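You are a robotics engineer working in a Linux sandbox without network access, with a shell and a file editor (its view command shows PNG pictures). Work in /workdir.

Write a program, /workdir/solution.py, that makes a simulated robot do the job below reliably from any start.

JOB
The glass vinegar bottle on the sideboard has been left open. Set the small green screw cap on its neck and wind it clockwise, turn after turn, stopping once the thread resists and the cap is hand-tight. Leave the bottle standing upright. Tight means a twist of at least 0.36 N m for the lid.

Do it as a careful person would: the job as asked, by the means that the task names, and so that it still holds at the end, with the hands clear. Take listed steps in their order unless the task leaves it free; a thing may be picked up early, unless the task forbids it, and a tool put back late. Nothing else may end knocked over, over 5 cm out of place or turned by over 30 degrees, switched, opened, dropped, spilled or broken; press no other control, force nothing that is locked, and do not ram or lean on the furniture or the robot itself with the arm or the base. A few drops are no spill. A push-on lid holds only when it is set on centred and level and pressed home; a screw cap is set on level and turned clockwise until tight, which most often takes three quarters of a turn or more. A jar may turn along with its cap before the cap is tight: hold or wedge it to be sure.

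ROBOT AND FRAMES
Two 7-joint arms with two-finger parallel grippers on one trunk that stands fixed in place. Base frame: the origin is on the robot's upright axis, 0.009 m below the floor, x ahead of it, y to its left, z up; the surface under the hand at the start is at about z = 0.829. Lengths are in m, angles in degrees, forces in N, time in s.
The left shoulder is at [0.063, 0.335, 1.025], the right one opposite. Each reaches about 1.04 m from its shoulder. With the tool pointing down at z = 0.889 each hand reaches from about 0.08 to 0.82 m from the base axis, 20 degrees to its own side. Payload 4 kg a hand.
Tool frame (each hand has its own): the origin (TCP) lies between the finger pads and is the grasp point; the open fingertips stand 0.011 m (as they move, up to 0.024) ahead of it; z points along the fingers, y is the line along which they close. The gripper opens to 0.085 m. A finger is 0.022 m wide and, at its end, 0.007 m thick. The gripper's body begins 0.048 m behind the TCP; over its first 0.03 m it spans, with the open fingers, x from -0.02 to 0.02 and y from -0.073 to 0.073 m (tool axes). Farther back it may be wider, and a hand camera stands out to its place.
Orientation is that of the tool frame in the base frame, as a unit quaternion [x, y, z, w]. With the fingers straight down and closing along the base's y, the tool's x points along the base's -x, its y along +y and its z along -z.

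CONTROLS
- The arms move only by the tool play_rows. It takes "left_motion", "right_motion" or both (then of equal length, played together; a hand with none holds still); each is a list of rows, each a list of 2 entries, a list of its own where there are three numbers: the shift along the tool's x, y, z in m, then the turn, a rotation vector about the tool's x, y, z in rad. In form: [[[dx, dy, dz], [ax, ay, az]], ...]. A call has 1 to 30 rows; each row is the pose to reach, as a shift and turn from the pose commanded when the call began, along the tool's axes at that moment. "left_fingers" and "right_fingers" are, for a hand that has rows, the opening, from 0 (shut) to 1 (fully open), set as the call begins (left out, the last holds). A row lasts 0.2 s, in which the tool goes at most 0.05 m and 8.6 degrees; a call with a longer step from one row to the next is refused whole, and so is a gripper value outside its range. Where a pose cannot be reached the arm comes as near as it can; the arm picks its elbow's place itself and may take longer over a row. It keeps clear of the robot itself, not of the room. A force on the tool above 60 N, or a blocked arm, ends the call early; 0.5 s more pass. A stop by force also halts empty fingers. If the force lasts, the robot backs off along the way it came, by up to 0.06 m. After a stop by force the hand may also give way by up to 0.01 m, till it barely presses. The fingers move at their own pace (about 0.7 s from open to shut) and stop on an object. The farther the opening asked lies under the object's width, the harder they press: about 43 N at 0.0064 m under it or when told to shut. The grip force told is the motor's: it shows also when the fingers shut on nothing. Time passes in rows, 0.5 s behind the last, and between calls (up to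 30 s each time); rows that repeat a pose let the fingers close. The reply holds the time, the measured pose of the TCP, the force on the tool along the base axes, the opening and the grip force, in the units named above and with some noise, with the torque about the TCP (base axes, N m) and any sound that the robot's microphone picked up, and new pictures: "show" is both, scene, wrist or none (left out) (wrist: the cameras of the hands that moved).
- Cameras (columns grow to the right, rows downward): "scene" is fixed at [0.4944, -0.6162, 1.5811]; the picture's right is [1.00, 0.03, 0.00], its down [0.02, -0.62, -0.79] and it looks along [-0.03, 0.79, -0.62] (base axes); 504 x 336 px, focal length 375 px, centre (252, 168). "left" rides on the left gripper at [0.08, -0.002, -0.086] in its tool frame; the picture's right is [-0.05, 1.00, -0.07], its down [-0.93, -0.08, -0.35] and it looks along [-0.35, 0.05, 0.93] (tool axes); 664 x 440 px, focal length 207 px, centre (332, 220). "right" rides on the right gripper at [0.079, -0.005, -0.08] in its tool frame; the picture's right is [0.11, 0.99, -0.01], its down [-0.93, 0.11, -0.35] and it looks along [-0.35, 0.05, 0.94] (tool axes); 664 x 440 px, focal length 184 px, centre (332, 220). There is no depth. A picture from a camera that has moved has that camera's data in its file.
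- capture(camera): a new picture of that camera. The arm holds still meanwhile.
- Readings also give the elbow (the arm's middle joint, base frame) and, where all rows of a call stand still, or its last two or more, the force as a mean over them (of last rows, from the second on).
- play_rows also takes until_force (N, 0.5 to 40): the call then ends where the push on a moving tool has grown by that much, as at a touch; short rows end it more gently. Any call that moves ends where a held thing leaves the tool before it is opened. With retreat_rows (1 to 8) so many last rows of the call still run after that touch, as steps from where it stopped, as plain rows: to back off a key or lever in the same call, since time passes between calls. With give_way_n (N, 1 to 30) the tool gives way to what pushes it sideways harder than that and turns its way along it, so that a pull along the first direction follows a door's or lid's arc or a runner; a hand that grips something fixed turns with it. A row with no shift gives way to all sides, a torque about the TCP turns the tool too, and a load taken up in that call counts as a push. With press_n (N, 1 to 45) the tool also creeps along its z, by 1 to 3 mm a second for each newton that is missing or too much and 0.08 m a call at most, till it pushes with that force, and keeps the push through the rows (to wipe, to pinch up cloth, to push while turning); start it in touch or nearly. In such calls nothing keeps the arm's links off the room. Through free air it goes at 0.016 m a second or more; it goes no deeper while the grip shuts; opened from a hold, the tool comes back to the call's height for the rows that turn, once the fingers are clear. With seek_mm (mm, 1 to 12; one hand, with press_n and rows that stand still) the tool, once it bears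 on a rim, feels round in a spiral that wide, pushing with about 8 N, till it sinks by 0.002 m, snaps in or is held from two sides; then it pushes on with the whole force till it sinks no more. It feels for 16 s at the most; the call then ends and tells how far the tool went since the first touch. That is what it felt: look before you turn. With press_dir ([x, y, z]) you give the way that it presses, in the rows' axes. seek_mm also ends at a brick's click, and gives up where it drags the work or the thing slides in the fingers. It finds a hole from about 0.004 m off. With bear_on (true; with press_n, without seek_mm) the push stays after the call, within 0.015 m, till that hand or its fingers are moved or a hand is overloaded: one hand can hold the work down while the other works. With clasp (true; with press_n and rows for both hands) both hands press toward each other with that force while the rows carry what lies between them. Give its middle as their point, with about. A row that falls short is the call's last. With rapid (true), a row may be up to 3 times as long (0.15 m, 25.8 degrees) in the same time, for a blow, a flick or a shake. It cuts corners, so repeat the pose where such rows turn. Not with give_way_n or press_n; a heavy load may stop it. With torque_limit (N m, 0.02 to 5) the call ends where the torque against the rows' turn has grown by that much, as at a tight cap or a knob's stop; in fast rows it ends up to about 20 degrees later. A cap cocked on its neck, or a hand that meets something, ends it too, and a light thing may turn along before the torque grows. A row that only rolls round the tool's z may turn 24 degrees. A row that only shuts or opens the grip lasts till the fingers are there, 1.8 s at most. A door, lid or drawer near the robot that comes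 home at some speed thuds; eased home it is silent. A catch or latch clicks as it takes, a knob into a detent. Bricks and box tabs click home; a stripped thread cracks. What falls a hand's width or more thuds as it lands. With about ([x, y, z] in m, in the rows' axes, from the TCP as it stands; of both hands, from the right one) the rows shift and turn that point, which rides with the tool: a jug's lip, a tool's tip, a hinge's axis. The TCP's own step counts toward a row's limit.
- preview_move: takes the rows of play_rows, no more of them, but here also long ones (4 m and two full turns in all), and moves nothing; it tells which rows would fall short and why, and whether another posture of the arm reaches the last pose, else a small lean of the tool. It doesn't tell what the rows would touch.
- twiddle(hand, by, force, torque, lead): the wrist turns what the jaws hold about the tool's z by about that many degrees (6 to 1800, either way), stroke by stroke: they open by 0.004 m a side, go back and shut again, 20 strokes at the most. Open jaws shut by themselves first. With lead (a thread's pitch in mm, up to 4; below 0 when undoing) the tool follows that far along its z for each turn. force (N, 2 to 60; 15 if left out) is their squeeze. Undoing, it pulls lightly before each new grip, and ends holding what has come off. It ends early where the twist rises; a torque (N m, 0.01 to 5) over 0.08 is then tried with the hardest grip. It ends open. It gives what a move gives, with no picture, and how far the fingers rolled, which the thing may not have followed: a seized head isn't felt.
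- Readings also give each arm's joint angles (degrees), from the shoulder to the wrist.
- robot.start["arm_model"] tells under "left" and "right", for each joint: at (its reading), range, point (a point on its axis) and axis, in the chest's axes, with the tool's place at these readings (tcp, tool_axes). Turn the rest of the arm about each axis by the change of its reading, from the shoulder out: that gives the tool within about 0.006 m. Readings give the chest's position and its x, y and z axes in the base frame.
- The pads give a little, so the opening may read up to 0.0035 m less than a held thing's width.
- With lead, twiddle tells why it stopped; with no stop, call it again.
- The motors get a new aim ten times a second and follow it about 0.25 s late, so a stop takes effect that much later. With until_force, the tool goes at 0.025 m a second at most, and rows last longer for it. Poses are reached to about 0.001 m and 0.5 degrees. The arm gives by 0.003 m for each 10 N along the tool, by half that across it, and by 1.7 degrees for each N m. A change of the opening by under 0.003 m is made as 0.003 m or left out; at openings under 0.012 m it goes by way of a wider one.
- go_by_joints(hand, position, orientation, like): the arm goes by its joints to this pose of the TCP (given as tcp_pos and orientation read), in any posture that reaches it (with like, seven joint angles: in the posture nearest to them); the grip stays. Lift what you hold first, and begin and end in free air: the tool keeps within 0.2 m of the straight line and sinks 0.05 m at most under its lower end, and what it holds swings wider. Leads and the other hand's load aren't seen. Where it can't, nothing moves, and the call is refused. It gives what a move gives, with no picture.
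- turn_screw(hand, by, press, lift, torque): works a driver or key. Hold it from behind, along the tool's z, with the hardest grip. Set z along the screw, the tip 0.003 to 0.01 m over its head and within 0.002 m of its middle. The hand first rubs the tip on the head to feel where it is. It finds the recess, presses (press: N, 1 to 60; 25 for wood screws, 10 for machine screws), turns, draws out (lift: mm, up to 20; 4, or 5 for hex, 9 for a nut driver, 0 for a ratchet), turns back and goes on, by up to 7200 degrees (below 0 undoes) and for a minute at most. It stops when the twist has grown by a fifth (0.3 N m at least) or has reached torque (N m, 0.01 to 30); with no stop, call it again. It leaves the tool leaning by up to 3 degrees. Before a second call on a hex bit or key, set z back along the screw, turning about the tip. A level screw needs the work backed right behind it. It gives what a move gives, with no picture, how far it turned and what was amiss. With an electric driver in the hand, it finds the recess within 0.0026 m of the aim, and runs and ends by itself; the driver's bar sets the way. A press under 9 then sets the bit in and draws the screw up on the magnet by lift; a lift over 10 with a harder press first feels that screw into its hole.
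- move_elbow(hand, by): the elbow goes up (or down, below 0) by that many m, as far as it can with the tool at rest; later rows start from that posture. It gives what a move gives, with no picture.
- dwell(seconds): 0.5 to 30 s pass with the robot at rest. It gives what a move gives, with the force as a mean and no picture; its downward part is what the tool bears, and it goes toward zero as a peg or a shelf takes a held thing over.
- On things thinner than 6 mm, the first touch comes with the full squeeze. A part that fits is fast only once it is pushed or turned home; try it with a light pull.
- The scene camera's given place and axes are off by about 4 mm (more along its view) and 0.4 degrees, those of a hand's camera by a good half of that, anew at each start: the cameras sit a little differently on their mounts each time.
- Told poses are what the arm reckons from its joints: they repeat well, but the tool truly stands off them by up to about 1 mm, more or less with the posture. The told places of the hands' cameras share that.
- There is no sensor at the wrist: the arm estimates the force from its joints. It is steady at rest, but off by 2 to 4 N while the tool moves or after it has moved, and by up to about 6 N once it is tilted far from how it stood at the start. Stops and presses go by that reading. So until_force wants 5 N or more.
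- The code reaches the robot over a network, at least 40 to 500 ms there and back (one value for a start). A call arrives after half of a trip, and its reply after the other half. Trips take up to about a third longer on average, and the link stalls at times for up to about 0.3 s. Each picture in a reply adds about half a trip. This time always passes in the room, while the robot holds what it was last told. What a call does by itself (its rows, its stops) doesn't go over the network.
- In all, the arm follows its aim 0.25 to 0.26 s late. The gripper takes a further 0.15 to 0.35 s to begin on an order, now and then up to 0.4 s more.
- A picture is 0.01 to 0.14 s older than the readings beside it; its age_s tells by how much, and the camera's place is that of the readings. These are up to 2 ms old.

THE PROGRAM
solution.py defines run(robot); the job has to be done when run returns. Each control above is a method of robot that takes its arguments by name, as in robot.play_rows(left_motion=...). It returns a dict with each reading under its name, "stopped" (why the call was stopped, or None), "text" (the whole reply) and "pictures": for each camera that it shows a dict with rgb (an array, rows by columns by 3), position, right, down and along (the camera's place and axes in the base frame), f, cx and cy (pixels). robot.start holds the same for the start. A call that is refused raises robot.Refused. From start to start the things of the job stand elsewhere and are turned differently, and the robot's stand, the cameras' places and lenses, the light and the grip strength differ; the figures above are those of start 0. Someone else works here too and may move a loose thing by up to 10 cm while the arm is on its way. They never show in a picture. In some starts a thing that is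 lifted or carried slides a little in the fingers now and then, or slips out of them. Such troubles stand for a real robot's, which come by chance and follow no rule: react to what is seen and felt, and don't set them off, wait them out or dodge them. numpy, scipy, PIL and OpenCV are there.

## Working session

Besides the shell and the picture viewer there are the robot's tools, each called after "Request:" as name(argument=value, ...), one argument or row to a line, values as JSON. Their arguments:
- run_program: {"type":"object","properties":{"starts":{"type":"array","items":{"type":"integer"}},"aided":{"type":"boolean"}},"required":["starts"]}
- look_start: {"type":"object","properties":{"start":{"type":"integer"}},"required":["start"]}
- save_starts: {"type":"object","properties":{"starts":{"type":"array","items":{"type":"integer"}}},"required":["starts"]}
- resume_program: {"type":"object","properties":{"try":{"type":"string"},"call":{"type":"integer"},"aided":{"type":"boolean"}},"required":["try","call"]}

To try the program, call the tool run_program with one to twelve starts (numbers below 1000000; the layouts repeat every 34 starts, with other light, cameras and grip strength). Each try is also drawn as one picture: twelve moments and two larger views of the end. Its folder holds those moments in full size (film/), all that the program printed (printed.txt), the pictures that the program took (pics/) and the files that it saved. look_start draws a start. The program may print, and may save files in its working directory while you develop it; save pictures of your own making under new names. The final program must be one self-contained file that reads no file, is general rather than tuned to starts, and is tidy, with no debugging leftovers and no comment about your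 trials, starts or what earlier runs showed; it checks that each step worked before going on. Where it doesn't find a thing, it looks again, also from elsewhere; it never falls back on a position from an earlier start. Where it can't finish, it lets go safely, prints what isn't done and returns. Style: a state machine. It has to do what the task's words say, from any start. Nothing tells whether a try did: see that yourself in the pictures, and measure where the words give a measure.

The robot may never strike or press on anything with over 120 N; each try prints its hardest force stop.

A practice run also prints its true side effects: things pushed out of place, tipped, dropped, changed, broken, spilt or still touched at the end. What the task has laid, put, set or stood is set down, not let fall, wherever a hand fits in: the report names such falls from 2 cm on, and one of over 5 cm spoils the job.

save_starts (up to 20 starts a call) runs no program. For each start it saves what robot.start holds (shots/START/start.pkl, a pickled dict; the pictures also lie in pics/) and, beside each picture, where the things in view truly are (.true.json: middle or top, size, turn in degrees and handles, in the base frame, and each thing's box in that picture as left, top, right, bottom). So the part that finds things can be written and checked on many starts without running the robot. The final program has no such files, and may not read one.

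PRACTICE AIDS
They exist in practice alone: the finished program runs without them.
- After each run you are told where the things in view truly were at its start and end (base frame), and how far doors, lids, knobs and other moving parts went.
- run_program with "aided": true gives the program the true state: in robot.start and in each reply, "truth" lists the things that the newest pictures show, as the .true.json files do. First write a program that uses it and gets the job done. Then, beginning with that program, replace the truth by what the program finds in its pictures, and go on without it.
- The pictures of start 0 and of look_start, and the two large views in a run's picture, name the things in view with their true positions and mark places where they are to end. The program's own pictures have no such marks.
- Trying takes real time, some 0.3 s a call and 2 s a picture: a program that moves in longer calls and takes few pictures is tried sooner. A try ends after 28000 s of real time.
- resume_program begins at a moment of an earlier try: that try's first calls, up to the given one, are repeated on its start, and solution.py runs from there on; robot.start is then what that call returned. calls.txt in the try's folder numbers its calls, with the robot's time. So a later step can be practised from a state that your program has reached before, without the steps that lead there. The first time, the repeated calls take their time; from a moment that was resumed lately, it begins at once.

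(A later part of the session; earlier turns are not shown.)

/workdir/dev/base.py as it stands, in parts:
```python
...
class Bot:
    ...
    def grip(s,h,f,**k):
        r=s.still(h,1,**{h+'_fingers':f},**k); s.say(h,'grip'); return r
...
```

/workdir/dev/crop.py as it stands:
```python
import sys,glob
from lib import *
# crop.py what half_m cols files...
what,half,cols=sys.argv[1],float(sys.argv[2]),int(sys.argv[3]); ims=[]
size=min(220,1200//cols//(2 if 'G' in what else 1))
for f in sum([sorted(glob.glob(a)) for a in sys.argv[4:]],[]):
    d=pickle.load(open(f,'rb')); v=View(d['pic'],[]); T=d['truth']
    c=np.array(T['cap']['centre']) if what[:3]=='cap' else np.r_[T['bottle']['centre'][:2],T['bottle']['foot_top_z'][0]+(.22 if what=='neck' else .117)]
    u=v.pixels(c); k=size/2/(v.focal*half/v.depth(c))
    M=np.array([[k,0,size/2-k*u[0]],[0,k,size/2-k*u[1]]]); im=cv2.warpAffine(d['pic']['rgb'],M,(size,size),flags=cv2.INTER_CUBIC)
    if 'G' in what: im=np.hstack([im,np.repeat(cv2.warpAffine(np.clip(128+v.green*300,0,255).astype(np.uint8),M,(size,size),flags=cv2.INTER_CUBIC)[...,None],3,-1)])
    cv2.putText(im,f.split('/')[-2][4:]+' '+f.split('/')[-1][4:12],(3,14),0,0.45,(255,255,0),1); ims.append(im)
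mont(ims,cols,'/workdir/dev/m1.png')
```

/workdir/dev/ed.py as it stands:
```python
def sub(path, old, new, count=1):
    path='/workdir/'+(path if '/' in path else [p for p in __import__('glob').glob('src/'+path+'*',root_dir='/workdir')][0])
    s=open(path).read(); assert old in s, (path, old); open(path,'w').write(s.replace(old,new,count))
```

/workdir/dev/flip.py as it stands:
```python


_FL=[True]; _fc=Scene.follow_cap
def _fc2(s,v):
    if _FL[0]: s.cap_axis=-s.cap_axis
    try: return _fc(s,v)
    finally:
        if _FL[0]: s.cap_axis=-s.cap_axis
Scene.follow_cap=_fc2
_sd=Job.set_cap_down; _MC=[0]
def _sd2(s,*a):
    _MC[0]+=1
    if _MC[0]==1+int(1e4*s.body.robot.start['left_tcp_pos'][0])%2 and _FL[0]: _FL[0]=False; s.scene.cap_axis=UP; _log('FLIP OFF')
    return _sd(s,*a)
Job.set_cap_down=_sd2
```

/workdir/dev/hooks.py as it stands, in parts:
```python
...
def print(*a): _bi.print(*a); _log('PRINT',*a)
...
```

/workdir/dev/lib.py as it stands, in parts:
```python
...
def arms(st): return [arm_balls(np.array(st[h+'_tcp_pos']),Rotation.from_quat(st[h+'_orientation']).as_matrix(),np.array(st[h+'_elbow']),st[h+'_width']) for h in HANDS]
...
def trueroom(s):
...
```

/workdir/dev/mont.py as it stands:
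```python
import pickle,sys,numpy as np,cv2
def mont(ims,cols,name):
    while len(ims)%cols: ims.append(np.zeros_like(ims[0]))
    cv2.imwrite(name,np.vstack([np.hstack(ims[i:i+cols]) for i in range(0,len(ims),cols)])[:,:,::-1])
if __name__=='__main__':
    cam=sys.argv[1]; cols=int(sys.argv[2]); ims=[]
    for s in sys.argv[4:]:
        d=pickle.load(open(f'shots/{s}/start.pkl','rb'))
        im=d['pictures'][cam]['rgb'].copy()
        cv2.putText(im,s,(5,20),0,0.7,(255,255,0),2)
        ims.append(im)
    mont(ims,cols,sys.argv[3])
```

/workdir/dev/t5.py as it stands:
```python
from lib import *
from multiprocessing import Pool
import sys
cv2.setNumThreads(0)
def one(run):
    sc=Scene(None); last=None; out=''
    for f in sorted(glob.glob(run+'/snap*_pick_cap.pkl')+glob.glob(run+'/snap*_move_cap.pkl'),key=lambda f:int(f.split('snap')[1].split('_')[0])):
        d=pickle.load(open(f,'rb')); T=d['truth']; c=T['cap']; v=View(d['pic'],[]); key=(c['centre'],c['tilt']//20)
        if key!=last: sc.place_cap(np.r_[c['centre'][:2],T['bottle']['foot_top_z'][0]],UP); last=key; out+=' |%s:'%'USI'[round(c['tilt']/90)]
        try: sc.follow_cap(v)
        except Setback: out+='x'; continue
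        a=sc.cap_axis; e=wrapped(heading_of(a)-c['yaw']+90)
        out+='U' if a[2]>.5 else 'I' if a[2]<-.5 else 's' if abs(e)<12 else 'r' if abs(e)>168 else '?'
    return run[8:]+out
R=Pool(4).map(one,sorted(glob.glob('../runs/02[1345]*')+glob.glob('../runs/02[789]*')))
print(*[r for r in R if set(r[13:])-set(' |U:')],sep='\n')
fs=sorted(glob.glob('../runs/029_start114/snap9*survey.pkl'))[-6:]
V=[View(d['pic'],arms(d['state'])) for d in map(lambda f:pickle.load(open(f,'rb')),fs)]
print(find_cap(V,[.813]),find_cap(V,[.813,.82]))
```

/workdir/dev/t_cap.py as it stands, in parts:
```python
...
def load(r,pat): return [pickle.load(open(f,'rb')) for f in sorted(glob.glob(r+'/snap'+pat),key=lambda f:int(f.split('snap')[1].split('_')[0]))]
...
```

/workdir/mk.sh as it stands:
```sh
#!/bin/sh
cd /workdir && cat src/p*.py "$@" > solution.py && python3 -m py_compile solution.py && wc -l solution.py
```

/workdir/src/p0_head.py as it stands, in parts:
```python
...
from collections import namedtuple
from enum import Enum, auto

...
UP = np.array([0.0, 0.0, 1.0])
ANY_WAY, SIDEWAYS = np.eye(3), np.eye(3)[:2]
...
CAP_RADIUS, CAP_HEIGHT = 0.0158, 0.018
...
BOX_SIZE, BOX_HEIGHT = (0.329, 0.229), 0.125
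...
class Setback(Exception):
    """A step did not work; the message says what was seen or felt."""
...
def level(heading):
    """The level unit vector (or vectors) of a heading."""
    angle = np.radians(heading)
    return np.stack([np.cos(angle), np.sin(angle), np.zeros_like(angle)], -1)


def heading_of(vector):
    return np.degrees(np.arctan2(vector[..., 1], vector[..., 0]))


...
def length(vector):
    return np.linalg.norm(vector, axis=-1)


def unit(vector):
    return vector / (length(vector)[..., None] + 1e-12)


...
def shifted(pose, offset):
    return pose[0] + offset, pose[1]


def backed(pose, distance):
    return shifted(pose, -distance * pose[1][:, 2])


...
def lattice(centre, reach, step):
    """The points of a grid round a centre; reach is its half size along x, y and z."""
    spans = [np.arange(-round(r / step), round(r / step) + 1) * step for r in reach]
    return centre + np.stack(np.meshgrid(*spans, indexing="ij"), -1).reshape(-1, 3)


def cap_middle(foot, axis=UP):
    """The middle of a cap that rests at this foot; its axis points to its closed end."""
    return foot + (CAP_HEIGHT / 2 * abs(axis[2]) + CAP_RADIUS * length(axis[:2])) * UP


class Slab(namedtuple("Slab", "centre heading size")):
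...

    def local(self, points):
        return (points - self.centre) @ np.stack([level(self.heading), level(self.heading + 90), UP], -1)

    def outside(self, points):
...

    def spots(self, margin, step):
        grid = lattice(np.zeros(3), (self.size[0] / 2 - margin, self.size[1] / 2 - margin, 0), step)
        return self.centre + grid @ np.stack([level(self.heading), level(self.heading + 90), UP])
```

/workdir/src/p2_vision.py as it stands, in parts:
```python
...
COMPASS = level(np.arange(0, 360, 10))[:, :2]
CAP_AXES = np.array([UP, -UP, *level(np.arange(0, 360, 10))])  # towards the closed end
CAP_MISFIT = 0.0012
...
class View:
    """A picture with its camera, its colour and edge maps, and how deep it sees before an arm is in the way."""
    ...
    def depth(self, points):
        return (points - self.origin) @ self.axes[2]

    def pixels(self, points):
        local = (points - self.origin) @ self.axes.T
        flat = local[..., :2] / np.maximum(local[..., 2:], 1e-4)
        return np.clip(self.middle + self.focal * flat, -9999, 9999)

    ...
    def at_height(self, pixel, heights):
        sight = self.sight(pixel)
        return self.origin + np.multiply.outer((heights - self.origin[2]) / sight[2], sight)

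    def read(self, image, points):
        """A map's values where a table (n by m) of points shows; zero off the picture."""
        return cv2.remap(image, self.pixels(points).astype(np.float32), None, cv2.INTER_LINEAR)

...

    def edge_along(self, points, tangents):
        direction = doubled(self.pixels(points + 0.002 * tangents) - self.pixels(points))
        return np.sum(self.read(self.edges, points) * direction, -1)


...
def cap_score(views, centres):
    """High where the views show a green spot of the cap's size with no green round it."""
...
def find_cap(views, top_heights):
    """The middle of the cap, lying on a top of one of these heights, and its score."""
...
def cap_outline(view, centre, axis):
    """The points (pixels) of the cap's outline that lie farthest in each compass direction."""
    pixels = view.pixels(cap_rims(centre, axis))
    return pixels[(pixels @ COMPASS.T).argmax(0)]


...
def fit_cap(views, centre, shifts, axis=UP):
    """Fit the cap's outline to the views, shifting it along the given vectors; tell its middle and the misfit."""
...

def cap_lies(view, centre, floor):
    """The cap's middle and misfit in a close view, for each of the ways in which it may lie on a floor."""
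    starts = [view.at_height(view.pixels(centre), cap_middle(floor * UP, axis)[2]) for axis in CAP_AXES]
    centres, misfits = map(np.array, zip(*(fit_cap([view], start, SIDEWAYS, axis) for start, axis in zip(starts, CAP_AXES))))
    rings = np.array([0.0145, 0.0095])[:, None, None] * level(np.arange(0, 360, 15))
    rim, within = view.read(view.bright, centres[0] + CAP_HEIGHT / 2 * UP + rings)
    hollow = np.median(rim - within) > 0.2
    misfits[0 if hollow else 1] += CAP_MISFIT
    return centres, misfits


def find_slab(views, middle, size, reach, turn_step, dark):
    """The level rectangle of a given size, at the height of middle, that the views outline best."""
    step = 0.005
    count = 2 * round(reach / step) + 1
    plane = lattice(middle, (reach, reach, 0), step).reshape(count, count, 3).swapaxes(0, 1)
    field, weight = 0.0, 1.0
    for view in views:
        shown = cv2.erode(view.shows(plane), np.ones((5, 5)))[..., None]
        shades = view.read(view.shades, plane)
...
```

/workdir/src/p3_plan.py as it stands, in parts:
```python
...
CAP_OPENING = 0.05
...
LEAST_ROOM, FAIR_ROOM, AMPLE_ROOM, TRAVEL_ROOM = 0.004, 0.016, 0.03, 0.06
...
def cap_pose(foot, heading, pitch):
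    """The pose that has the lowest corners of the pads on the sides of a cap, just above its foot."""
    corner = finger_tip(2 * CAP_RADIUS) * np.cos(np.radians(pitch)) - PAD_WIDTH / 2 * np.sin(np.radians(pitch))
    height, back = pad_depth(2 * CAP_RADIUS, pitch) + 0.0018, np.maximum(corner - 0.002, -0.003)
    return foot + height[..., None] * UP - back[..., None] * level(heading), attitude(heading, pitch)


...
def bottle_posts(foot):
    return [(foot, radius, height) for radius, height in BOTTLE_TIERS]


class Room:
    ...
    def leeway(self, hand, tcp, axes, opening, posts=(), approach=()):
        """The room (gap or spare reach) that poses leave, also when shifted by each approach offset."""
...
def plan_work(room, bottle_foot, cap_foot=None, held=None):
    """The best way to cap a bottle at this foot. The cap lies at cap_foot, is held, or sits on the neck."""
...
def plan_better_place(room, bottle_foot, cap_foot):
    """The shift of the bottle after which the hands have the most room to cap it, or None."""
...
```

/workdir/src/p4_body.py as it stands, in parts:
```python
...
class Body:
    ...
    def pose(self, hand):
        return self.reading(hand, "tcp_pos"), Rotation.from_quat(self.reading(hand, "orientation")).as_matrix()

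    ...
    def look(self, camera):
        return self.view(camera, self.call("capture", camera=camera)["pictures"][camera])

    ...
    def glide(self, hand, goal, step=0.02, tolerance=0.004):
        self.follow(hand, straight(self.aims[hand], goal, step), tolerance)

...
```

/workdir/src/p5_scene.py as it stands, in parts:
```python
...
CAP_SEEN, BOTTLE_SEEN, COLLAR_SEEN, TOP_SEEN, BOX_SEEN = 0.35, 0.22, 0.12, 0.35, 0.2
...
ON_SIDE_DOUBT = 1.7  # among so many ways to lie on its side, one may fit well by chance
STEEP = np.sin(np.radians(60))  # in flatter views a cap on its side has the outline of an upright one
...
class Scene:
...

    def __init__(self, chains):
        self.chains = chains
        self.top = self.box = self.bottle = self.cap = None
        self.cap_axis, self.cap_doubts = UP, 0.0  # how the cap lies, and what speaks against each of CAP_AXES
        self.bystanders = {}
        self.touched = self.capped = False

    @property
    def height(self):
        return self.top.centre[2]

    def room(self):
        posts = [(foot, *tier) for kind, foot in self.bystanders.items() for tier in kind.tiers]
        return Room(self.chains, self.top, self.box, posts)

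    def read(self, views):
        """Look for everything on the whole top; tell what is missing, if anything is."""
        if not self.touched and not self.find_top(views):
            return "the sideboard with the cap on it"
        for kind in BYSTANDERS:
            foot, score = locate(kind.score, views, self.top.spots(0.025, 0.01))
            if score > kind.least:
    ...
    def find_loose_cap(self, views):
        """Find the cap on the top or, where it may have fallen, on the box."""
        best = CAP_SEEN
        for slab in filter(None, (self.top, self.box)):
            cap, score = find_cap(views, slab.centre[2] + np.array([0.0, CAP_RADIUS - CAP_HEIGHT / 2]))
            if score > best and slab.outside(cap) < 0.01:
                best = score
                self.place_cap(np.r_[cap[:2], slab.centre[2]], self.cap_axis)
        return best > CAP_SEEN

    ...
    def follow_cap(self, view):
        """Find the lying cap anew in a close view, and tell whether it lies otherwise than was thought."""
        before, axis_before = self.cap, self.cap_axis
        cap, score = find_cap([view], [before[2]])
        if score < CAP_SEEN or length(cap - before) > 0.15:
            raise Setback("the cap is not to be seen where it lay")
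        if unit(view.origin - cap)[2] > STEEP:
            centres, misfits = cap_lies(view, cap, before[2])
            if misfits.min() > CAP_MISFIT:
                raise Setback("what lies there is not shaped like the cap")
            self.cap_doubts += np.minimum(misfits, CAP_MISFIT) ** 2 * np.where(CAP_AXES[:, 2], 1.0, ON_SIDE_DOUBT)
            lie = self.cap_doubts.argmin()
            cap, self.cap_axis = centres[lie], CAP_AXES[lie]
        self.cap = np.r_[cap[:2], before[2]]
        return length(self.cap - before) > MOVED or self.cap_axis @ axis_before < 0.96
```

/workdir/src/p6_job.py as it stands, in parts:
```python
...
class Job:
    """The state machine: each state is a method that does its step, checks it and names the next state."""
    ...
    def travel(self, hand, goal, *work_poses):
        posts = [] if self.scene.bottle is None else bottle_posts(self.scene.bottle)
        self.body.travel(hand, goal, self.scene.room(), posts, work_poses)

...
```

```bash
cd /workdir/dev; cat > t6.py <<'EOF'
from lib import *
np.set_printoptions(linewidth=200)
for n in(12,13):
    d=pickle.load(open(glob.glob('../runs/029_start114/snap%d_*'%n)[0],'rb')); v=View(d['pic'],[]); T=d['truth']; z=T['bottle']['foot_top_z'][0]
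    c,m=cap_lies(v,find_cap([v],[z])[0],z); print((m*1e5).round().astype(int),T['cap']['yaw'],T['cap']['size'])
fs=sorted(glob.glob('../runs/029_start114/snap8*.pkl'))
V=[View(d['pic'],arms(d['state'])) for d in map(lambda f:pickle.load(open(f,'rb')),fs)]
print(find_cap(V,[.813]),find_cap(V,[.813,.82])); c=np.array([[.749,-.036,.828]])
print([(f[25:30],cap_score([v],c).round(2).item(),v.read(v.green,c[None]).round(2).item().__round__(2)) for f,v in zip(fs,V)])
EOF
python3 t6.py; grep find_cap ../runs/029_start114/log.txt | tail -2; grep -h "find_cap n[5-9]\|find_cap n1[0-9]" ../runs/02[3-9]*/log.txt | sed 's/.*score//; s/err.*//' | sort | tr -d '\n'
```

```text
[ 91 201  89  87  81  85  68  36  56  78  88  89  73  20  67  85 100  86  79  82 105 129 121  69  44  37  45  92  79  83  69  37  69  85  88  84  79  65] -159.0 [0.032, 0.032, 0.018]
[                  86                  200                   34                   59                   52                   57                   47                   48                   57
                   70                   67                   65                   52                   41                   47                   54                   65                   60
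                   52                   33                   63                   41                   52                   39 -9223372036854775808                   23                   53
                   61                   70                   54                   48                   54                   50                   64                   74                   69
                   58                   50] -159.0 [0.032, 0.032, 0.018]
(array([ 0.74820701, -0.03776096,  0.82200004]), 0.20618556439876556) (array([ 0.74815867, -0.03779462,  0.82142352]), 0.20618556439876556)
[('80_le', 0.5799999833106995, 0.42), ('81_le', 0.5799999833106995, 0.34), ('82_sc', 0.0, -0.16), ('83_le', 0.0, -0.17), ('84_le', 0.0, -0.17), ('85_ri', 0.0, 0.01), ('86_ri', 0.0, 0.01), ('87_ri', 0.0, -0.15), ('88_le', 0.0, -0.05), ('89_sc', 0.0, -0.16)]
  > find_cap n7 [0.7374, -0.0903, 0.8222] score 0.30 err [-11.6, -54.3, -5.8]
  > find_cap n7 [0.6702, 0.0086, 0.9472] score 0.15 err [-78.8, 44.6, 119.2]
 0.12  0.14  0.15  0.15  0.15  0.15  0.15  0.15  0.15  0.15  0.16  0.16  0.16  0.16  0.17  0.17  0.17  0.17  0.18  0.18  0.18  0.18  0.18  0.20  0.21  0.22  0.22  0.22  0.22  0.22  0.22  0.24  0.25  0.27  0.27  0.27  0.30  0.30  0.30  0.35  0.35  0.35  0.39  0.41  0.47  0.47  0.49  0.53  0.54  0.58  0.60  0.61  0.61  0.61  0.64  0.64  0.64  0.64  0.65  0.65  0.65  0.65  0.65  0.65  0.67  0.68  0.68  0.69  0.69  0.69  0.69  0.69  0.69  0.71  0.71  0.71  0.71  0.73  0.74  0.79  0.79  0.80  0.80  0.83  0.83  0.84  0.84  0.84  0.84  0.85  0.86  0.86  0.86  0.86  0.86  0.86  0.86  0.86  0.87  0.87  0.87  0.87  0.88  0.89  0.89  0.89  0.89  0.89  0.89  0.89  0.89  0.89  0.89  0.89  0.89  0.89  0.89  0.89  0.90  0.90  0.90  0.90  0.90  0.90  0.90  0.90  0.91  0.91  0.91  0.91  0.91  0.91  0.91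  0.91  0.91  0.91  0.91  0.91  0.91  0.91  0.91  0.91  0.91  0.91  0.91  0.91  0.91  0.91  0.91  0.91  0.91  0.91  0.91  0.91  0.91  0.92  0.92  0.92  0.92  0.92  0.92  0.92  0.92  0.92  0.92  0.92  0.92  0.92  0.93  0.93  0.93  0.93  0.93  0.93  0.93  0.93  0.93  0.93  0.93  0.93 /workdir/dev/t6.py:5: RuntimeWarning: invalid value encountered in cast
  c,m=cap_lies(v,find_cap([v],[z])[0],z); print((m*1e5).round().astype(int),T['cap']['yaw'],T['cap']['size'])
```

```bash
cd /workdir && PYTHONPATH=dev python3 - <<'EOF'
from ed import sub
s=open('src/p2_vision.py').read()
i,j=s.index('def cap_lies'),s.index('def find_slab')
s=s[:i]+'''def lie_misfits(view, centre, floor):
    """How ill the green patch in a close view fits each of the ways (CAP_AXES) in which the cap may lie."""
    spots = lattice(centre, (0.028, 0.028, 0), 0.00025)
    green = view.read(view.green, spots.reshape(-1, 225, 3)).ravel()
    patch = view.pixels(spots[green > np.percentile(green, (30, 93)).mean()])
    extent, misfits = np.sort(patch @ COMPASS.T, 0)[-5], []
    for axis in CAP_AXES:
        middle = view.at_height(view.pixels(centre), cap_middle(floor * UP, axis)[2])
        gap = np.sum(cap_outline(view, middle, axis) * COMPASS, -1) - extent
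        gap -= COMPASS @ np.linalg.pinv(COMPASS) @ gap + 0.7 * gap.mean()
        misfits.append(np.abs(gap).mean() * view.depth(centre) / view.focal)
    rings = np.array([0.0145, 0.0095])[:, None, None] * level(np.arange(0, 360, 15))
    rim, within = view.read(view.bright, fit_cap([view], centre, SIDEWAYS)[0] + CAP_HEIGHT / 2 * UP + rings)
    hollow = np.median(rim - within) > 0.2
    misfits[0 if hollow else 1] += CAP_MISFIT
    return np.array(misfits)


'''+s[j:]
open('src/p2_vision.py','w').write(s)
sub('p2','''    def edge_along(self''','''    def without(self, corners):
        """This view, less the part that a solid with these corners covers."""
        view = copy(self)
        if self.depth(corners).min() > 0:
            outline = cv2.convexHull(self.pixels(corners).astype(np.int32))
            view.free_depth = cv2.fillConvexPoly(self.free_depth.copy(), outline, 0)
        return view

    def edge_along(self''')
sub('p0','from enum import','from copy import copy\nfrom enum import')
sub('p0','''    def spots(self, margin, step):
        grid = lattice(np.zeros(3), (self.size[0] / 2 - margin, self.size[1] / 2 - margin, 0), step)
        return self.centre + grid @ np.stack([level(self.heading), level(self.heading + 90), UP])
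''','''    def spots(self, margin, step):
        grid = lattice(np.zeros(3), (self.size[0] / 2 - margin, self.size[1] / 2 - margin, 0), step)
        return self.centre + grid @ self.axes

    def corners(self, depth):
        """The corners of the block that reaches this far down from it."""
        grid = np.array(list(np.ndindex(2, 2, 2))) - (0.5, 0.5, 1.0)
        return self.centre + grid * (*self.size, depth) @ self.axes
''')
sub('p0','''    def local(self, points):
        return (points - self.centre) @ np.stack([level(self.heading), level(self.heading + 90), UP], -1)
''','''    @property
    def axes(self):
        return np.stack([level(self.heading), level(self.heading + 90), UP])

    def local(self, points):
        return (points - self.centre) @ self.axes.T
''')
sub('p5','''        best = CAP_SEEN
        for slab in filter(None, (self.top, self.box)):
            cap, score = find_cap(views, slab.centre[2] + np.array([0.0, CAP_RADIUS - CAP_HEIGHT / 2]))
''','''        best, searches = CAP_SEEN, [(self.top, views)]
        if self.box:
            searches = [(self.top, [view.without(self.box.corners(BOX_HEIGHT)) for view in views]), (self.box, views)]
        for slab, showing in searches:
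            cap, score = find_cap(showing, [slab.centre[2]])
''')
sub('p5','''            centres, misfits = cap_lies(view, cap, before[2])
            if misfits.min() > CAP_MISFIT:
                raise Setback("what lies there is not shaped like the cap")
            self.cap_doubts += np.minimum(misfits, CAP_MISFIT) ** 2 * np.where(CAP_AXES[:, 2], 1.0, ON_SIDE_DOUBT)
            lie = self.cap_doubts.argmin()
            cap, self.cap_axis = centres[lie], CAP_AXES[lie]
''','''            self.cap_doubts += lie_misfits(view, cap, before[2]) ** 2 * np.where(CAP_AXES[:, 2], 1.0, ON_SIDE_DOUBT)
            self.cap_axis = CAP_AXES[self.cap_doubts.argmin()]
            cap = view.at_height(view.pixels(cap), cap_middle(before, self.cap_axis)[2])
            cap, misfit = fit_cap([view], cap, SIDEWAYS, self.cap_axis)
            if misfit > CAP_MISFIT:
                raise Setback("what lies there is not shaped like the cap")
''')
EOF
cd dev; sed -i '/^fs=/,$d' t5.py; OMP_NUM_THREADS=1 python3 t5.py; cat > t2.py <<'EOF'
from lib import *
import sys
from multiprocessing import Pool
def one(f):
    d=pickle.load(open(f,'rb')); v=View(d['pic'],[]); T=d['truth']
    if 'cap' not in T or 'bottle' not in T: return
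    z=T['bottle']['foot_top_z'][0]; c=find_cap([v],[z])[0]
    if c is None or unit(v.origin-c)[2]<STEEP or length((c-T['cap']['centre'])[:2])>.008: return
    m=1000*lie_misfits(v,c,z); return f[8:27],T['cap']['tilt'],m[:2].min(),m[2:].min()
fs=sum([sorted(glob.glob('../runs/%s*/snap*_%s.pkl'%(a,b))) for a in sys.argv[1:] for b in('pick_cap','move_cap')],[])
cv2.setNumThreads(0)
R=[r for r in Pool(4).map(one,fs) if r]
for lo,hi in((0,20),(70,110),(160,181)):
    Q=[r for r in R if lo<=r[1]<hi]
    if not Q: continue
    A=np.array([r[2:] for r in Q]); ratio=A[:,1]/A[:,0]
    print('tilt',lo,len(Q),'side/flat',np.percentile(ratio,[0,5,50,95,100]).round(2),[(Q[i][0],A[i].round(2).tolist()) for i in np.argsort(ratio*(-1 if lo==70 else 1))[:2]])
EOF
OMP_NUM_THREADS=1 python3 t2.py 02
```

```text
025_start119 |U:U?
027_start109 |U:UUU |S:ss |I:III |S:rrrrrrr
028_start103 |U:UUU |S:ss |I:III |S:rr |U:UU |U:IIIIII |S:ss |U:UU
028_start109 |U:UUU |S:ss |I:III |S:rr |U:UU
028_start129 |U:UUU |U:UUU |S:rs |I:III |S:rr |S:III |I:III |I:III |S:rrr |U:UU
029_start105 |U:UUU |S:ss |S:ss |U:UU
029_start114 |U:UUU |S:ssssssssssss |S:ss |S:ss |I:III |I:II |S:III |I:II |I:UIII |I:II |I:III |S:rr |S:rr |S:rr |S:rr
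029_start124 |U:UUU |S:sssssssssssssssssssssssssssssss |I:IIII |I:II |S:rr |S:rr |S:rrr |U:UU
tilt 0 124 side/flat [ 0.67  4.25 11.53 24.61 30.21] [('025_start119/snap09', [3.97, 2.67]), ('023_start118/snap09', [0.42, 1.39])]
tilt 70 91 side/flat [0.13 0.16 0.23 0.33 0.46] [('029_start124/snap65', [0.98, 0.45]), ('028_start129/snap33', [0.72, 0.32])]
tilt 160 38 side/flat [ 2.08  2.62  4.49  8.56 10.57] [('029_start124/snap58', [0.44, 0.92]), ('029_start124/snap57', [0.4, 0.9])]
```

```bash
cd /workdir/dev; grep -n "pkl" ../runs/029_start114/log.txt | grep -E "snap(5[0-9]|6[0-2]).*cap.pkl" | cut -c1-90; python3 crop.py capG 0.035 3 '../runs/025_start119/snap09*' '../runs/023_start118/snap09*' '../runs/029_start114/snap5[3]*cap.pkl'
```

```text
713:  #220 snap53_left_move_cap.pkl [0.75, -0.036, 0.867] tilt 58 yaw 33.0
732:  #222 snap54_left_move_cap.pkl [0.75, -0.036, 0.867] tilt 58 yaw 33.0
745:  #224 snap55_left_move_cap.pkl [0.75, -0.036, 0.867] tilt 58 yaw 33.0
777:  #238 snap56_left_move_cap.pkl [0.749, -0.036, 0.822] tilt 180 yaw 73.0
790:  #240 snap57_left_move_cap.pkl [0.749, -0.036, 0.822] tilt 180 yaw 73.0
824:  #256 snap58_left_move_cap.pkl [0.759, -0.086, 0.822] tilt 180 yaw -95.0
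834:  #259 snap59_left_move_cap.pkl [0.759, -0.086, 0.822] tilt 180 yaw -95.0
853:  #261 snap60_left_move_cap.pkl [0.759, -0.086, 0.822] tilt 180 yaw -95.0
866:  #263 snap61_left_move_cap.pkl [0.759, -0.086, 0.822] tilt 180 yaw -95.0
898:  #277 snap62_left_move_cap.pkl [0.749, -0.036, 0.823] tilt 179 yaw -63.0
```

View /workdir/dev/m1.png

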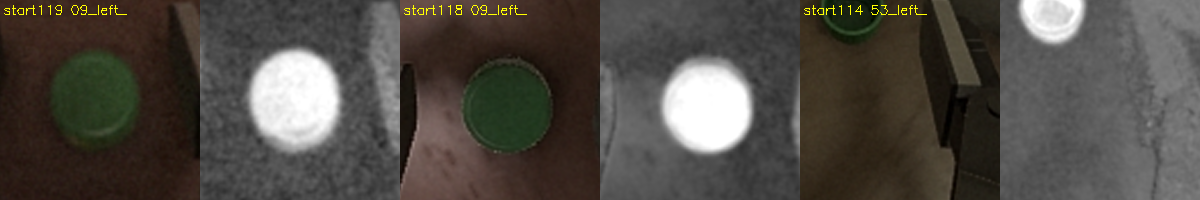

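```bash
cd /workdir && PYTHONPATH=dev python3 - <<'EOF'
from ed import sub
sub('p2','''    spots = lattice(centre, (0.028, 0.028, 0), 0.00025)
    green = view.read(view.green, spots.reshape(-1, 225, 3)).ravel()
    patch = view.pixels(spots[green > np.percentile(green, (30, 93)).mean()])
    extent, misfits = np.sort(patch @ COMPASS.T, 0)[-5], []
''','''    half, step = 112, 0.00025
    spots = lattice(centre, (half * step, half * step, 0), step).reshape(2 * half + 1, -1, 3)
    green = view.read(view.green, spots)
    patches = cv2.connectedComponents((green > np.percentile(green, (30, 93)).mean()).astype(np.uint8))[1]
    extent, misfits = (view.pixels(spots[patches == patches[half, half]]) @ COMPASS.T).max(0), []
''')
sub('p2','patches == patches[half, half]','patches == np.bincount(patches[patches > 0], minlength=1).argmax()')
sub('p2','misfits.append(np.abs(gap).mean() * view.depth(centre) / view.focal)','misfits.append(min(np.abs(gap).mean() * view.depth(centre) / view.focal, CAP_MISFIT))')
EOF
cd dev;  OMP_NUM_THREADS=1 python3 t2.py 02; cd ..; ./mk.sh dev/hooks.py dev/flip.py; grep -B6 -m1 "no free way" runs/029_start124/log.txt | sed 's/, /,/g' | cut -c1-150
```

```text
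tilt 0 124 side/flat [ 3.02  4.25  8.14 14.49 17.64] [('023_start118/snap09', [0.4, 1.2]), ('023_start113/snap09', [0.4, 1.2])]
tilt 70 91 side/flat [0.15 0.17 0.29 0.39 0.45] [('029_start124/snap65', [1.0, 0.45]), ('028_start129/snap33', [0.73, 0.32])]
tilt 160 38 side/flat [2.11 2.64 4.21 6.12 6.79] [('029_start124/snap58', [0.43, 0.91]), ('029_start124/snap57', [0.4, 0.9])]
1707 solution.py
  > plan State.PICK_CAP room 3 pick L100/45/0 hold R15/20/75 stroke 15..-30
FLIP OFF
STATE pick_cap #169
  #170 t415 R 0  [0.4495,-0.3399,1.2498] hd -8.0 p 45.2 w 50.3 F [0.4,0.0,0.1] elb 2 sp 24 [4,-19,-1,100,11,55,-16]
  #171 t417 L 1 {'left_fingers': 0.59} [0.4507,0.3401,1.25] hd 7.9 p 44.8 w 50.3 F [1.5,1.2,0.7] elb 3 sp 24 [6,-19,0,101,12,55,-17]
  cpu 1.1
PRINT PICK_CAP: there is no free way for the left arm
```

```bash
cd /workdir && PYTHONPATH=dev python3 - <<'EOF'
from ed import sub
sub('p3','''        return self.leeway(hand, tcp, axes, CAP_OPENING, bottle_posts(bottle_foot), [0.03 * UP])
''','''        approach = [pose[0] - tcp for pose in cap_approach((tcp, axes))]
        return self.leeway(hand, tcp, axes, CAP_OPENING, bottle_posts(bottle_foot), approach)
''')
sub('p3','''def bottle_pose(''','''def cap_approach(pose):
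    """The poses from which the hand looks at the cap on its way to a grip."""
    return shifted(backed(pose, 0.05), 0.04 * UP), shifted(pose, 0.034 * UP)


def bottle_pose(''')
sub('p0','-distance * pose[1][:, 2])','-distance * pose[1][..., 2])')
sub('p6','''        self.travel(hand, shifted(backed(pose, 0.05), 0.04 * UP), pose)
        views = [body.look(hand)]
        if scene.follow_cap(views[-1]):
            return False
        body.glide(hand, shifted(cap_pose(scene.cap, heading, pitch), 0.034 * UP))
        views.append(body.look(hand))
        if scene.follow_cap(views[-1]):
            return False
''','''        self.travel(hand, cap_approach(pose)[0], pose)
        if scene.follow_cap(body.look(hand)):
            return False
        body.glide(hand, cap_approach(cap_pose(scene.cap, heading, pitch))[1])
        view = body.look(hand)
        if scene.follow_cap(view):
            return False
''')
sub('p6','scene.follow_cap(views[-1])','scene.follow_cap(view)')
EOF
./mk.sh dev/hooks.py dev/flip.py; cd dev; cat > t7.py <<'EOF'
from lib import *
from multiprocessing import Pool
def one(s):
    room,P,st=trueroom(s); a=plan_work(room,P['bottle'],P['cap'])
    sh=a.room<FAIR_ROOM and plan_better_place(room,P['bottle'],P['cap'])
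    return '%d:%.0f'%(s,a.room*1000)+('>%.0f(%.0f)'%(sh.room*1000,100*length(sh.target-sh.source)) if sh else '')
print(*Pool(4).map(one,range(34)))
EOF
OMP_NUM_THREADS=1 python3 t7.py
```

```text
1712 solution.py
0:20 1:31 2:30 3:30 4:15>25(4) 5:31 6:35 7:31 8:33 9:31 10:31 11:-126>25(22) 12:9>25(3) 13:30 14:31 15:29 16:-260>25(34) 17:11>25(2) 18:18 19:32 20:36 21:34 22:26 23:29 24:36 25:5>5(3) 26:-57>25(12) 27:16>25(5) 28:35 29:-76>25(22) 30:31 31:34 32:19 33:29
```

Request:
run_program(
  starts=[114,125,131],
  aided=true,
)

```text
start 114: the program ran to its end; ended at 717 s after 376 calls; force stops 0; side effects: none; picture: runs/030_start114/film.png
truly, at the start (base frame, m): condiment bottle middle [0.975, 0.092, 0.929], turned -122.0 degrees; box lid middle [0.561, -0.203, 0.92], turned -113.0 degrees; shoe box middle [0.561, -0.203, 0.873], turned -113.0 degrees
truly, at the end (base frame, m): condiment bottle middle [0.978, 0.092, 0.929], turned -121.0 degrees; box lid middle [0.561, -0.203, 0.92], turned -113.0 degrees; shoe box middle [0.561, -0.203, 0.873], turned -113.0 degrees
truly, parts that move: top sideboard drawer slides from 0 (shut) to 308 (open) mm: 0 at the start, 0 to 0 on the way, 0 at the end; small spray bottle trigger turns from 0 (shut) to 20 (open) degrees: -0 at the start, -0 to -0 on the way, -0 at the end; middle sideboard drawer slides from 0 (shut) to 308 (open) mm: 0 at the start, 0 to 0 on the way, 0 at the end
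MOVE_CAP: the left arm stopped (left hand): the held thing left the tool; the commanded pose is now the measured one
MOVE_CAP: the left arm stopped (left hand): the held thing left the tool; the commanded pose is now the measured one
MOVE_CAP: the left arm stopped (left hand): the held thing left the tool; the commanded pose is now the measured one
MOVE_CAP: the left arm stopped (left hand): the held thing left the tool; the commanded pose is now the measured one
MOVE_CAP: the right arm stopped in row 4 (right hand): the held thing left the tool; the commanded pose is now the measured one
The cap is wound on by 311 degrees, to a twist of 0.65 N m.

start 125: the program ran to its end; ended at 551 s after 262 calls; force stops 0; side effects: none; picture: runs/030_start125/film.png
truly, at the start (base frame, m): condiment bottle middle [0.626, 0.143, 0.934], turned -12.0 degrees; lid middle [0.505, 0.293, 1.028], turned 139.0 degrees; small spray bottle trigger middle [0.426, 0.465, 0.998], turned to -0.0 degrees (shut 0.0, open 20.0); water bottle middle [0.505, 0.293, 0.924], turned 139.0 degrees; small spray bottle middle [0.435, 0.436, 0.93], turned -73.0 degrees; cereal bowl middle [0.376, 0.153, 0.852], turned 53.0 degrees; lid middle [0.458, -0.181, 0.827], turned 89.0 degrees
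truly, at the end (base frame, m): condiment bottle middle [0.623, 0.142, 0.934], turned -20.0 degrees; lid middle [0.505, 0.293, 1.028], turned 139.0 degrees; lid middle [0.623, 0.142, 1.045], turned 114.0 degrees; water bottle middle [0.505, 0.293, 0.924], turned 139.0 degrees; small spray bottle middle [0.435, 0.436, 0.93], turned -73.0 degrees; box lid middle [0.457, -0.534, 0.925], turned -114.0 degrees; shoe box middle [0.457, -0.534, 0.878], turned -114.0 degrees; cereal bowl middle [0.376, 0.153, 0.852], turned 53.0 degrees
truly, parts that move: small spray bottle trigger turns from 0 (shut) to 20 (open) degrees: -0 at the start, -0 to -0 on the way, -0 at the end
The cap is wound on by 305 degrees, to a twist of 0.75 N m.

start 131: the program ran to its end; ended at 362 s after 232 calls; force stops 0; side effects: none; picture: runs/030_start131/film.png
truly, at the start (base frame, m): condiment bottle middle [0.727, 0.566, 0.939], turned 42.0 degrees; box lid middle [0.598, 0.172, 0.929], turned -103.0 degrees; shoe box middle [0.598, 0.172, 0.882], turned -103.0 degrees; lid middle [0.551, 0.473, 0.831], turned 87.0 degrees
truly, at the end (base frame, m): condiment bottle middle [0.733, 0.567, 0.939], turned 41.0 degrees; rolled socks middle [0.535, -0.307, 0.892], turned 87.0 degrees; rolled socks middle [0.53, -0.417, 0.892], turned 117.0 degrees; box lid middle [0.598, 0.172, 0.929], turned -103.0 degrees; lid middle [0.733, 0.567, 1.05], turned -170.0 degrees
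truly, parts that move: top sideboard drawer slides from 0 (shut) to 308 (open) mm: 0 at the start, 0 to 0 on the way, 0 at the end
The cap is wound on by 314 degrees, to a twist of 0.64 N m.
```

```bash
cd /workdir && dev/sm 030 | cut -c1-260; grep -B3 "TEXT.*left the tool" runs/030_start114/log.txt | grep -v TEXT | sed -e 's/, /,/g' -e 's/elb.*//' -e "s/_fingers//" | cut -c1-110; grep END runs/030*/log.txt | cut -c1-170
```

```text
114 L12 surv mb pc mc ch surv pc mc ch surv mc mc ch surv mc mc ch surv mc mc mc mc ch surv mc pc hb sc wind lg rb chec seat [14] ref 0 F8 elb 161 [0.0, 0.47, 0.54, 0.52, 0.55, 0.47, 0.65]
125 L23 surv pc mc mc pc mc mc pc hb sc wind lg rb chec seat [16] ref 4 F10 elb 249 [0.0, 0.51, 0.16, 0.75]
131 L29 surv mb pc mc pc hb sc wind lg rb chec seat [18] ref 0 F11 elb 32 [0.0, 0.5, 0.53, 0.51, 0.5, 0.36, 0.64]
  #42 t94 L 4  [0.779,-0.0206,0.8766] hd -35.3 p 30.0 w 31.1 F [0.4,0.1,0.7] 
FLIP OFF
  #43 t98 L 0  [0.7997,0.0072,1.0709] hd -29.9 p 29.4 w 0.0 F [-0.5,0.2,1.6] 
--
  #73 t153 L 4  [0.699,0.0633,0.8761] hd -20.1 p 30.1 w 30.8 F [0.1,1.5,0.1] 
  #74 t155 L 0  [0.6988,0.0622,0.9998] hd -20.1 p 30.1 w 30.8 F [-1.5,1.0,0.1] 
  #75 t158 L 0  [0.6904,0.0406,1.082] hd -23.8 p 30.0 w 0.0 F [-0.5,1.1,1.3] 
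--
  #106 t222 L 4  [0.7151,0.0297,0.8765] hd -19.7 p 30.0 w 31.1 F [-1.7,0.2,1.6] 
  #107 t225 L 0  [0.7163,0.0303,1.0004] hd -19.8 p 29.8 w 31.1 F [-0.8,0.0,0.6] 
  #108 t227 L 0  [0.7096,0.0059,1.026] hd -23.6 p 29.7 w 0.0 F [-0.5,0.2,2.4] 
--
  #138 t292 L 1 {'left': 0.0} [0.6961,0.0148,0.8362] hd -40.1 p 30.1 w 31.1 F [-0.6,1.1,2.8] 
  #139 t294 L 4  [0.6959,0.0144,0.8763] hd -39.9 p 29.9 w 31.1 F [-0.1,0.9,0.8] 
  #140 t296 L 0  [0.6823,0.0258,0.9351] hd -40.4 p 28.9 w 0.0 F [-0.5,0.6,3.7] 
--
  #177 t381 R 7  [0.6978,0.0112,0.8398] hd -35.0 p 74.8 w 50.1 F [-2.6,-0.1,-1.8] 
  #178 t383 R 1 {'right': 0.0} [0.6978,0.0113,0.8399] hd -35.0 p 74.8 w 31.9 F [-2.6,-0.1,-1.8] 
  #179 t385 R 4  [0.6976,0.0114,0.8799] hd -35.0 p 74.8 w 0.0 F [-2.5,-0.6,-0.6] 
runs/030_start114/log.txt:END {'bottle': ([0.978, 0.092, 0.929], 0, -121.0), 'cap': ([0.978, 0.092, 1.04], 0, 178.0)}
runs/030_start125/log.txt:END {'bottle': ([0.623, 0.142, 0.934], 0, -20.0), 'cap': ([0.623, 0.142, 1.045], 0, 114.0)}
runs/030_start131/log.txt:END {'bottle': ([0.733, 0.567, 0.939], 0, 41.0), 'cap': ([0.733, 0.567, 1.05], 0, -170.0)}
```

```bash
cd /workdir && cat > dev/moved.py <<'EOF'
import glob,re,pickle,sys,numpy as np
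n=0
for d in sorted(glob.glob('/workdir/runs/'+sys.argv[1]+'*')):
    try: L=open(d+'/log.txt').read(); st=pickle.load(open(d+'/start.pkl','rb'))
    except: continue
    if 'STATE pick_cap' not in L: continue
    c=[t['centre'] for t in st.get('truth',[]) if t['name']=='lid' and abs(min(t['size'])-.018)<.0025]
    A=L.split('STATE pick_cap'); pre=A[0]+A[1].split('STATE')[0]
    P=np.array(c+[eval(x) for x in re.findall(r'\.pkl (\[[^]]*\])',pre)]); n+=1
    mv=[l.strip()[:100] for l in L.split('\n') if 'TRUTH moved' in l and 'moved bottle' not in l]
    b=[l.strip()[:100] for l in L.split("_fingers': 0.0")[0].split('\n') if 'moved bottle' in l]
    if np.ptp(P,axis=0).max()>0.003 or mv or b: print(d,np.ptp(P,axis=0).round(3),mv[:2],b[:1])
print(n,'checked')
EOF
python3 dev/moved.py 0; cat > dev/fault.py <<'EOF'

_F={'n':0}; _st=Job.stroke
def _st2(s,a,b):
    r=_st(s,a,b); _F['n']+=a>b
    if _F['n']==2 and a>b: return r+[0.7]
    if _F['n']==3+int(1e4*s.body.robot.start['left_tcp_pos'][0])%2*3 and a>b: raise Setback('INJECTED')
    return r
Job.stroke=_st2
_sv=Job.survey
def _sv2(s):
    r=_sv(s)
    if s.surveys==1: s.scene.cap=s.scene.cap+0.07*level(s.scene.top.heading+80); s.scene.bottle=s.scene.bottle-0.05*level(heading_of(s.scene.bottle))
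    return r
Job.survey=_sv2
EOF
./mk.sh dev/hooks.py dev/fault.py
```

```text
51 checked
1711 solution.py
```

Request:
run_program(
  starts=[126,130],
  aided=true,
)

```text
start 126: the program ran to its end; ended at 454 s after 313 calls; force stops 0; side effects: none; picture: runs/031_start126/film.png
truly, at the start (base frame, m): condiment bottle middle [0.843, 0.137, 0.928], turned 74.0 degrees
truly, at the end (base frame, m): condiment bottle middle [0.843, 0.137, 0.928], turned 75.0 degrees; small spray bottle trigger middle [0.67, 0.51, 0.992], turned to -0.0 degrees (shut 0.0, open 20.0); lid middle [0.787, 0.335, 1.022], turned 122.0 degrees; box lid middle [0.744, -0.418, 0.919], turned -68.0 degrees; small spray bottle middle [0.682, 0.481, 0.924], turned -68.0 degrees
truly, parts that move: small spray bottle trigger turns from 0 (shut) to 20 (open) degrees: -0 at the start, -0 to -0 on the way, -0 at the end; top sideboard drawer slides from 0 (shut) to 308 (open) mm: 0 at the start, 0 to 0 on the way, 0 at the end
WIND: the thread jams
WIND: INJECTED
The cap is wound on by 285 degrees, to a twist of 0.64 N m.

start 130: the program ran to its end; ended at 601 s after 324 calls; force stops 0; side effects: none; picture: runs/031_start130/film.png
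truly, at the start (base frame, m): condiment bottle middle [0.798, -0.024, 0.945], turned 117.0 degrees; box lid middle [0.544, -0.226, 0.935], turned -121.0 degrees; shoe box middle [0.544, -0.226, 0.888], turned -121.0 degrees
truly, at the end (base frame, m): condiment bottle middle [0.796, -0.023, 0.945], turned 110.0 degrees; box lid middle [0.544, -0.226, 0.935], turned -121.0 degrees; shoe box middle [0.544, -0.226, 0.888], turned -121.0 degrees
truly, parts that move: top sideboard drawer slides from 0 (shut) to 308 (open) mm: 0 at the start, 0 to 0 on the way, 0 at the end
WIND: the thread jams
WIND: INJECTED
The cap is wound on by 302 degrees, to a twist of 0.74 N m.
```

```bash
cd /workdir && dev/sm 031 | cut -c1-260;  grep END runs/031*/log.txt | cut -c1-170; grep -h "capped_bottle_score\|open_bottle_score n[3-9]" runs/031*/log.txt | sed 's/\[[^]]*\] score/score/' | cut -c1-70
```

```text
126 L24 surv pc pc hb hb sc wind uc sc wind ch surv hb wind lg rb chec seat [19, 18] ref 0 F6 elb 82 [0.0, 0.64]
130 L28 surv pc pc hb hb sc wind uc sc wind ch surv hb wind lg rb chec seat [16, 17] ref 1 F9 elb 168 [0.0, 0.54, 0.55, 0.43, 0.74]
runs/031_start126/log.txt:END {'bottle': ([0.843, 0.137, 0.928], 0, 75.0), 'cap': ([0.843, 0.137, 1.039], 0, -86.0)}
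runs/031_start130/log.txt:END {'bottle': ([0.796, -0.023, 0.945], 0, 110.0), 'cap': ([0.796, -0.023, 1.056], 0, -80.0)}
  > locate open_bottle_score n7 score 0.33 err [-3.2, -3.5, 6.5]
  > locate open_bottle_score n9 score 0.40 err [-2.8, -3.3, 6.7]
  > locate open_bottle_score n5 score 0.39 err [5.6, 3.7, 1.8]
  > locate capped_bottle_score n5 score 0.61 err [1.6, 1.0, 1.8]
  > locate open_bottle_score n7 score 0.38 err [5.3, 3.4, 1.8]
  > locate capped_bottle_score n7 score 0.66 err [1.0, 0.9, 1.8]
  > locate capped_bottle_score n1 score 0.49 err [-3.8, -2.2, 1.8]
  > locate capped_bottle_score n2 score 0.56 err [-2.9, -2.1, 1.8]
  > locate capped_bottle_score n3 score 0.63 err [1.5, -0.4, 1.8]
  > locate open_bottle_score n7 score 0.43 err [0.3, -0.5, -1.2]
  > locate open_bottle_score n9 score 0.47 err [0.2, 0.1, -0.3]
  > locate open_bottle_score n5 score 0.37 err [1.5, -0.8, 0.2]
  > locate capped_bottle_score n5 score 0.68 err [1.1, -1.5, 0.2]
  > locate open_bottle_score n7 score 0.34 err [3.1, -1.1, 0.2]
  > locate capped_bottle_score n7 score 0.69 err [1.2, -1.3, 0.2]
  > locate capped_bottle_score n1 score 0.49 err [-6.0, 3.3, 0.2]
  > locate capped_bottle_score n2 score 0.56 err [-2.6, 1.4, 0.2]
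  > locate capped_bottle_score n3 score 0.65 err [0.3, 0.0, 0.2]
```

```bash
cd /workdir && dev/lg 024_start128 'STATE move_bottle' 60 | grep -E "^  #[0-9]+ t|TRUTH|open_bottle|STATE" | sed 's/ elb [0-9]*//; s/ \[[-0-9,]*\]$//' | cut -c1-125 | head -24
```

```text
STATE move_bottle #14
  #15 t50 L 1 {'left': 1.0} [0.8367,0.2924,1.1392] hd -0.2 p 45.0 w 85.1 F [-2.5,-0.3,0.2] sp 76
  #16 t55 L 0  [0.8832,0.2989,1.0159] hd -5.0 p 20.0 w 85.1 F [-2.2,-0.3,0.3] sp 174
  > locate open_bottle_score n1 [0.9587,0.2948,0.8193] score 0.46 err [-4.3,0.8,3.3]
  #18 t57 L 4  [0.884,0.3017,0.9627] hd -5.0 p 20.0 w 85.1 F [-3.1,-1.0,-0.5] sp 161
  > locate open_bottle_score n2 [0.9572,0.2953,0.8193] score 0.49 err [-5.8,1.3,3.3]
  #20 t61 L 9  [0.9572,0.296,0.9348] hd -5.0 p 20.0 w 85.1 F [-1.6,-1.3,-1.1] sp 120
  #21 t63 L 1 {'left': 0.0} [0.9566,0.2946,0.9358] hd -5.1 p 19.8 w 65.0 F [-2.9,-1.8,1.1] sp 121
   TRUTH moved bottle [0.963,0.294,0.933] -> [0.879,0.229,0.935] tilt 12
  #22 t68 L 19  [0.8649,0.2293,0.954] hd -4.6 p 18.9 w 64.2 F [0.4,3.1,3.1] sp 152
  #23 t70 L 6  [0.868,0.2293,0.9536] hd -4.9 p 18.3 w 64.2 F [-3.5,-1.3,11.5] sp 150
   TRUTH moved bottle [0.881,0.229,0.935] -> [0.907,0.232,0.934] tilt 2
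  #24 t72 L 1 {'left': 1.0} [0.8682,0.2291,0.9538] hd -4.8 p 18.3 w 85.1 F [-3.4,-1.1,0.9] sp 151
   TRUTH moved bottle [0.907,0.232,0.934] -> [0.903,0.232,0.933] tilt 0
  #25 t74 L 8  [0.7897,0.2358,0.9626] hd -5.0 p 19.9 w 85.1 F [-2.6,-1.8,-1.6] sp 138
STATE plan #25
STATE pick_cap #25
  #26 t76 L 1 {'left': 0.59} [0.7898,0.2359,0.9623] hd -5.0 p 19.9 w 50.2 F [-2.4,-2.0,-1.6] sp 138
  #27 t78 L 0  [0.7296,0.2411,1.0457] hd -4.8 p 19.9 w 50.2 F [-1.3,-0.9,-1.0] sp 115
  #28 t81 L 0  [0.7007,0.1119,0.92] hd -19.9 p 44.8 w 50.2 F [-0.6,-0.1,-0.3] sp 181
  #30 t84 L 4  [0.7343,0.0982,0.8776] hd -19.9 p 45.1 w 50.2 F [-2.0,0.5,-1.3] sp 208
  #32 t87 L 8  [0.7334,0.0979,0.8475] hd -20.0 p 45.1 w 50.2 F [-1.7,0.0,0.1] sp 201
  #33 t88 L 2  [0.7338,0.0982,0.8454] hd -20.0 p 45.1 w 50.2 F [-3.2,-1.5,-1.0] sp 200
  #34 t90 L 2  [0.7337,0.0981,0.8432] hd -20.0 p 45.1 w 50.2 F [-0.4,-1.1,-0.3] sp 199
```

```bash
cd /workdir && ./mk.sh dev/hooks.py
```

```text
1697 solution.py
```

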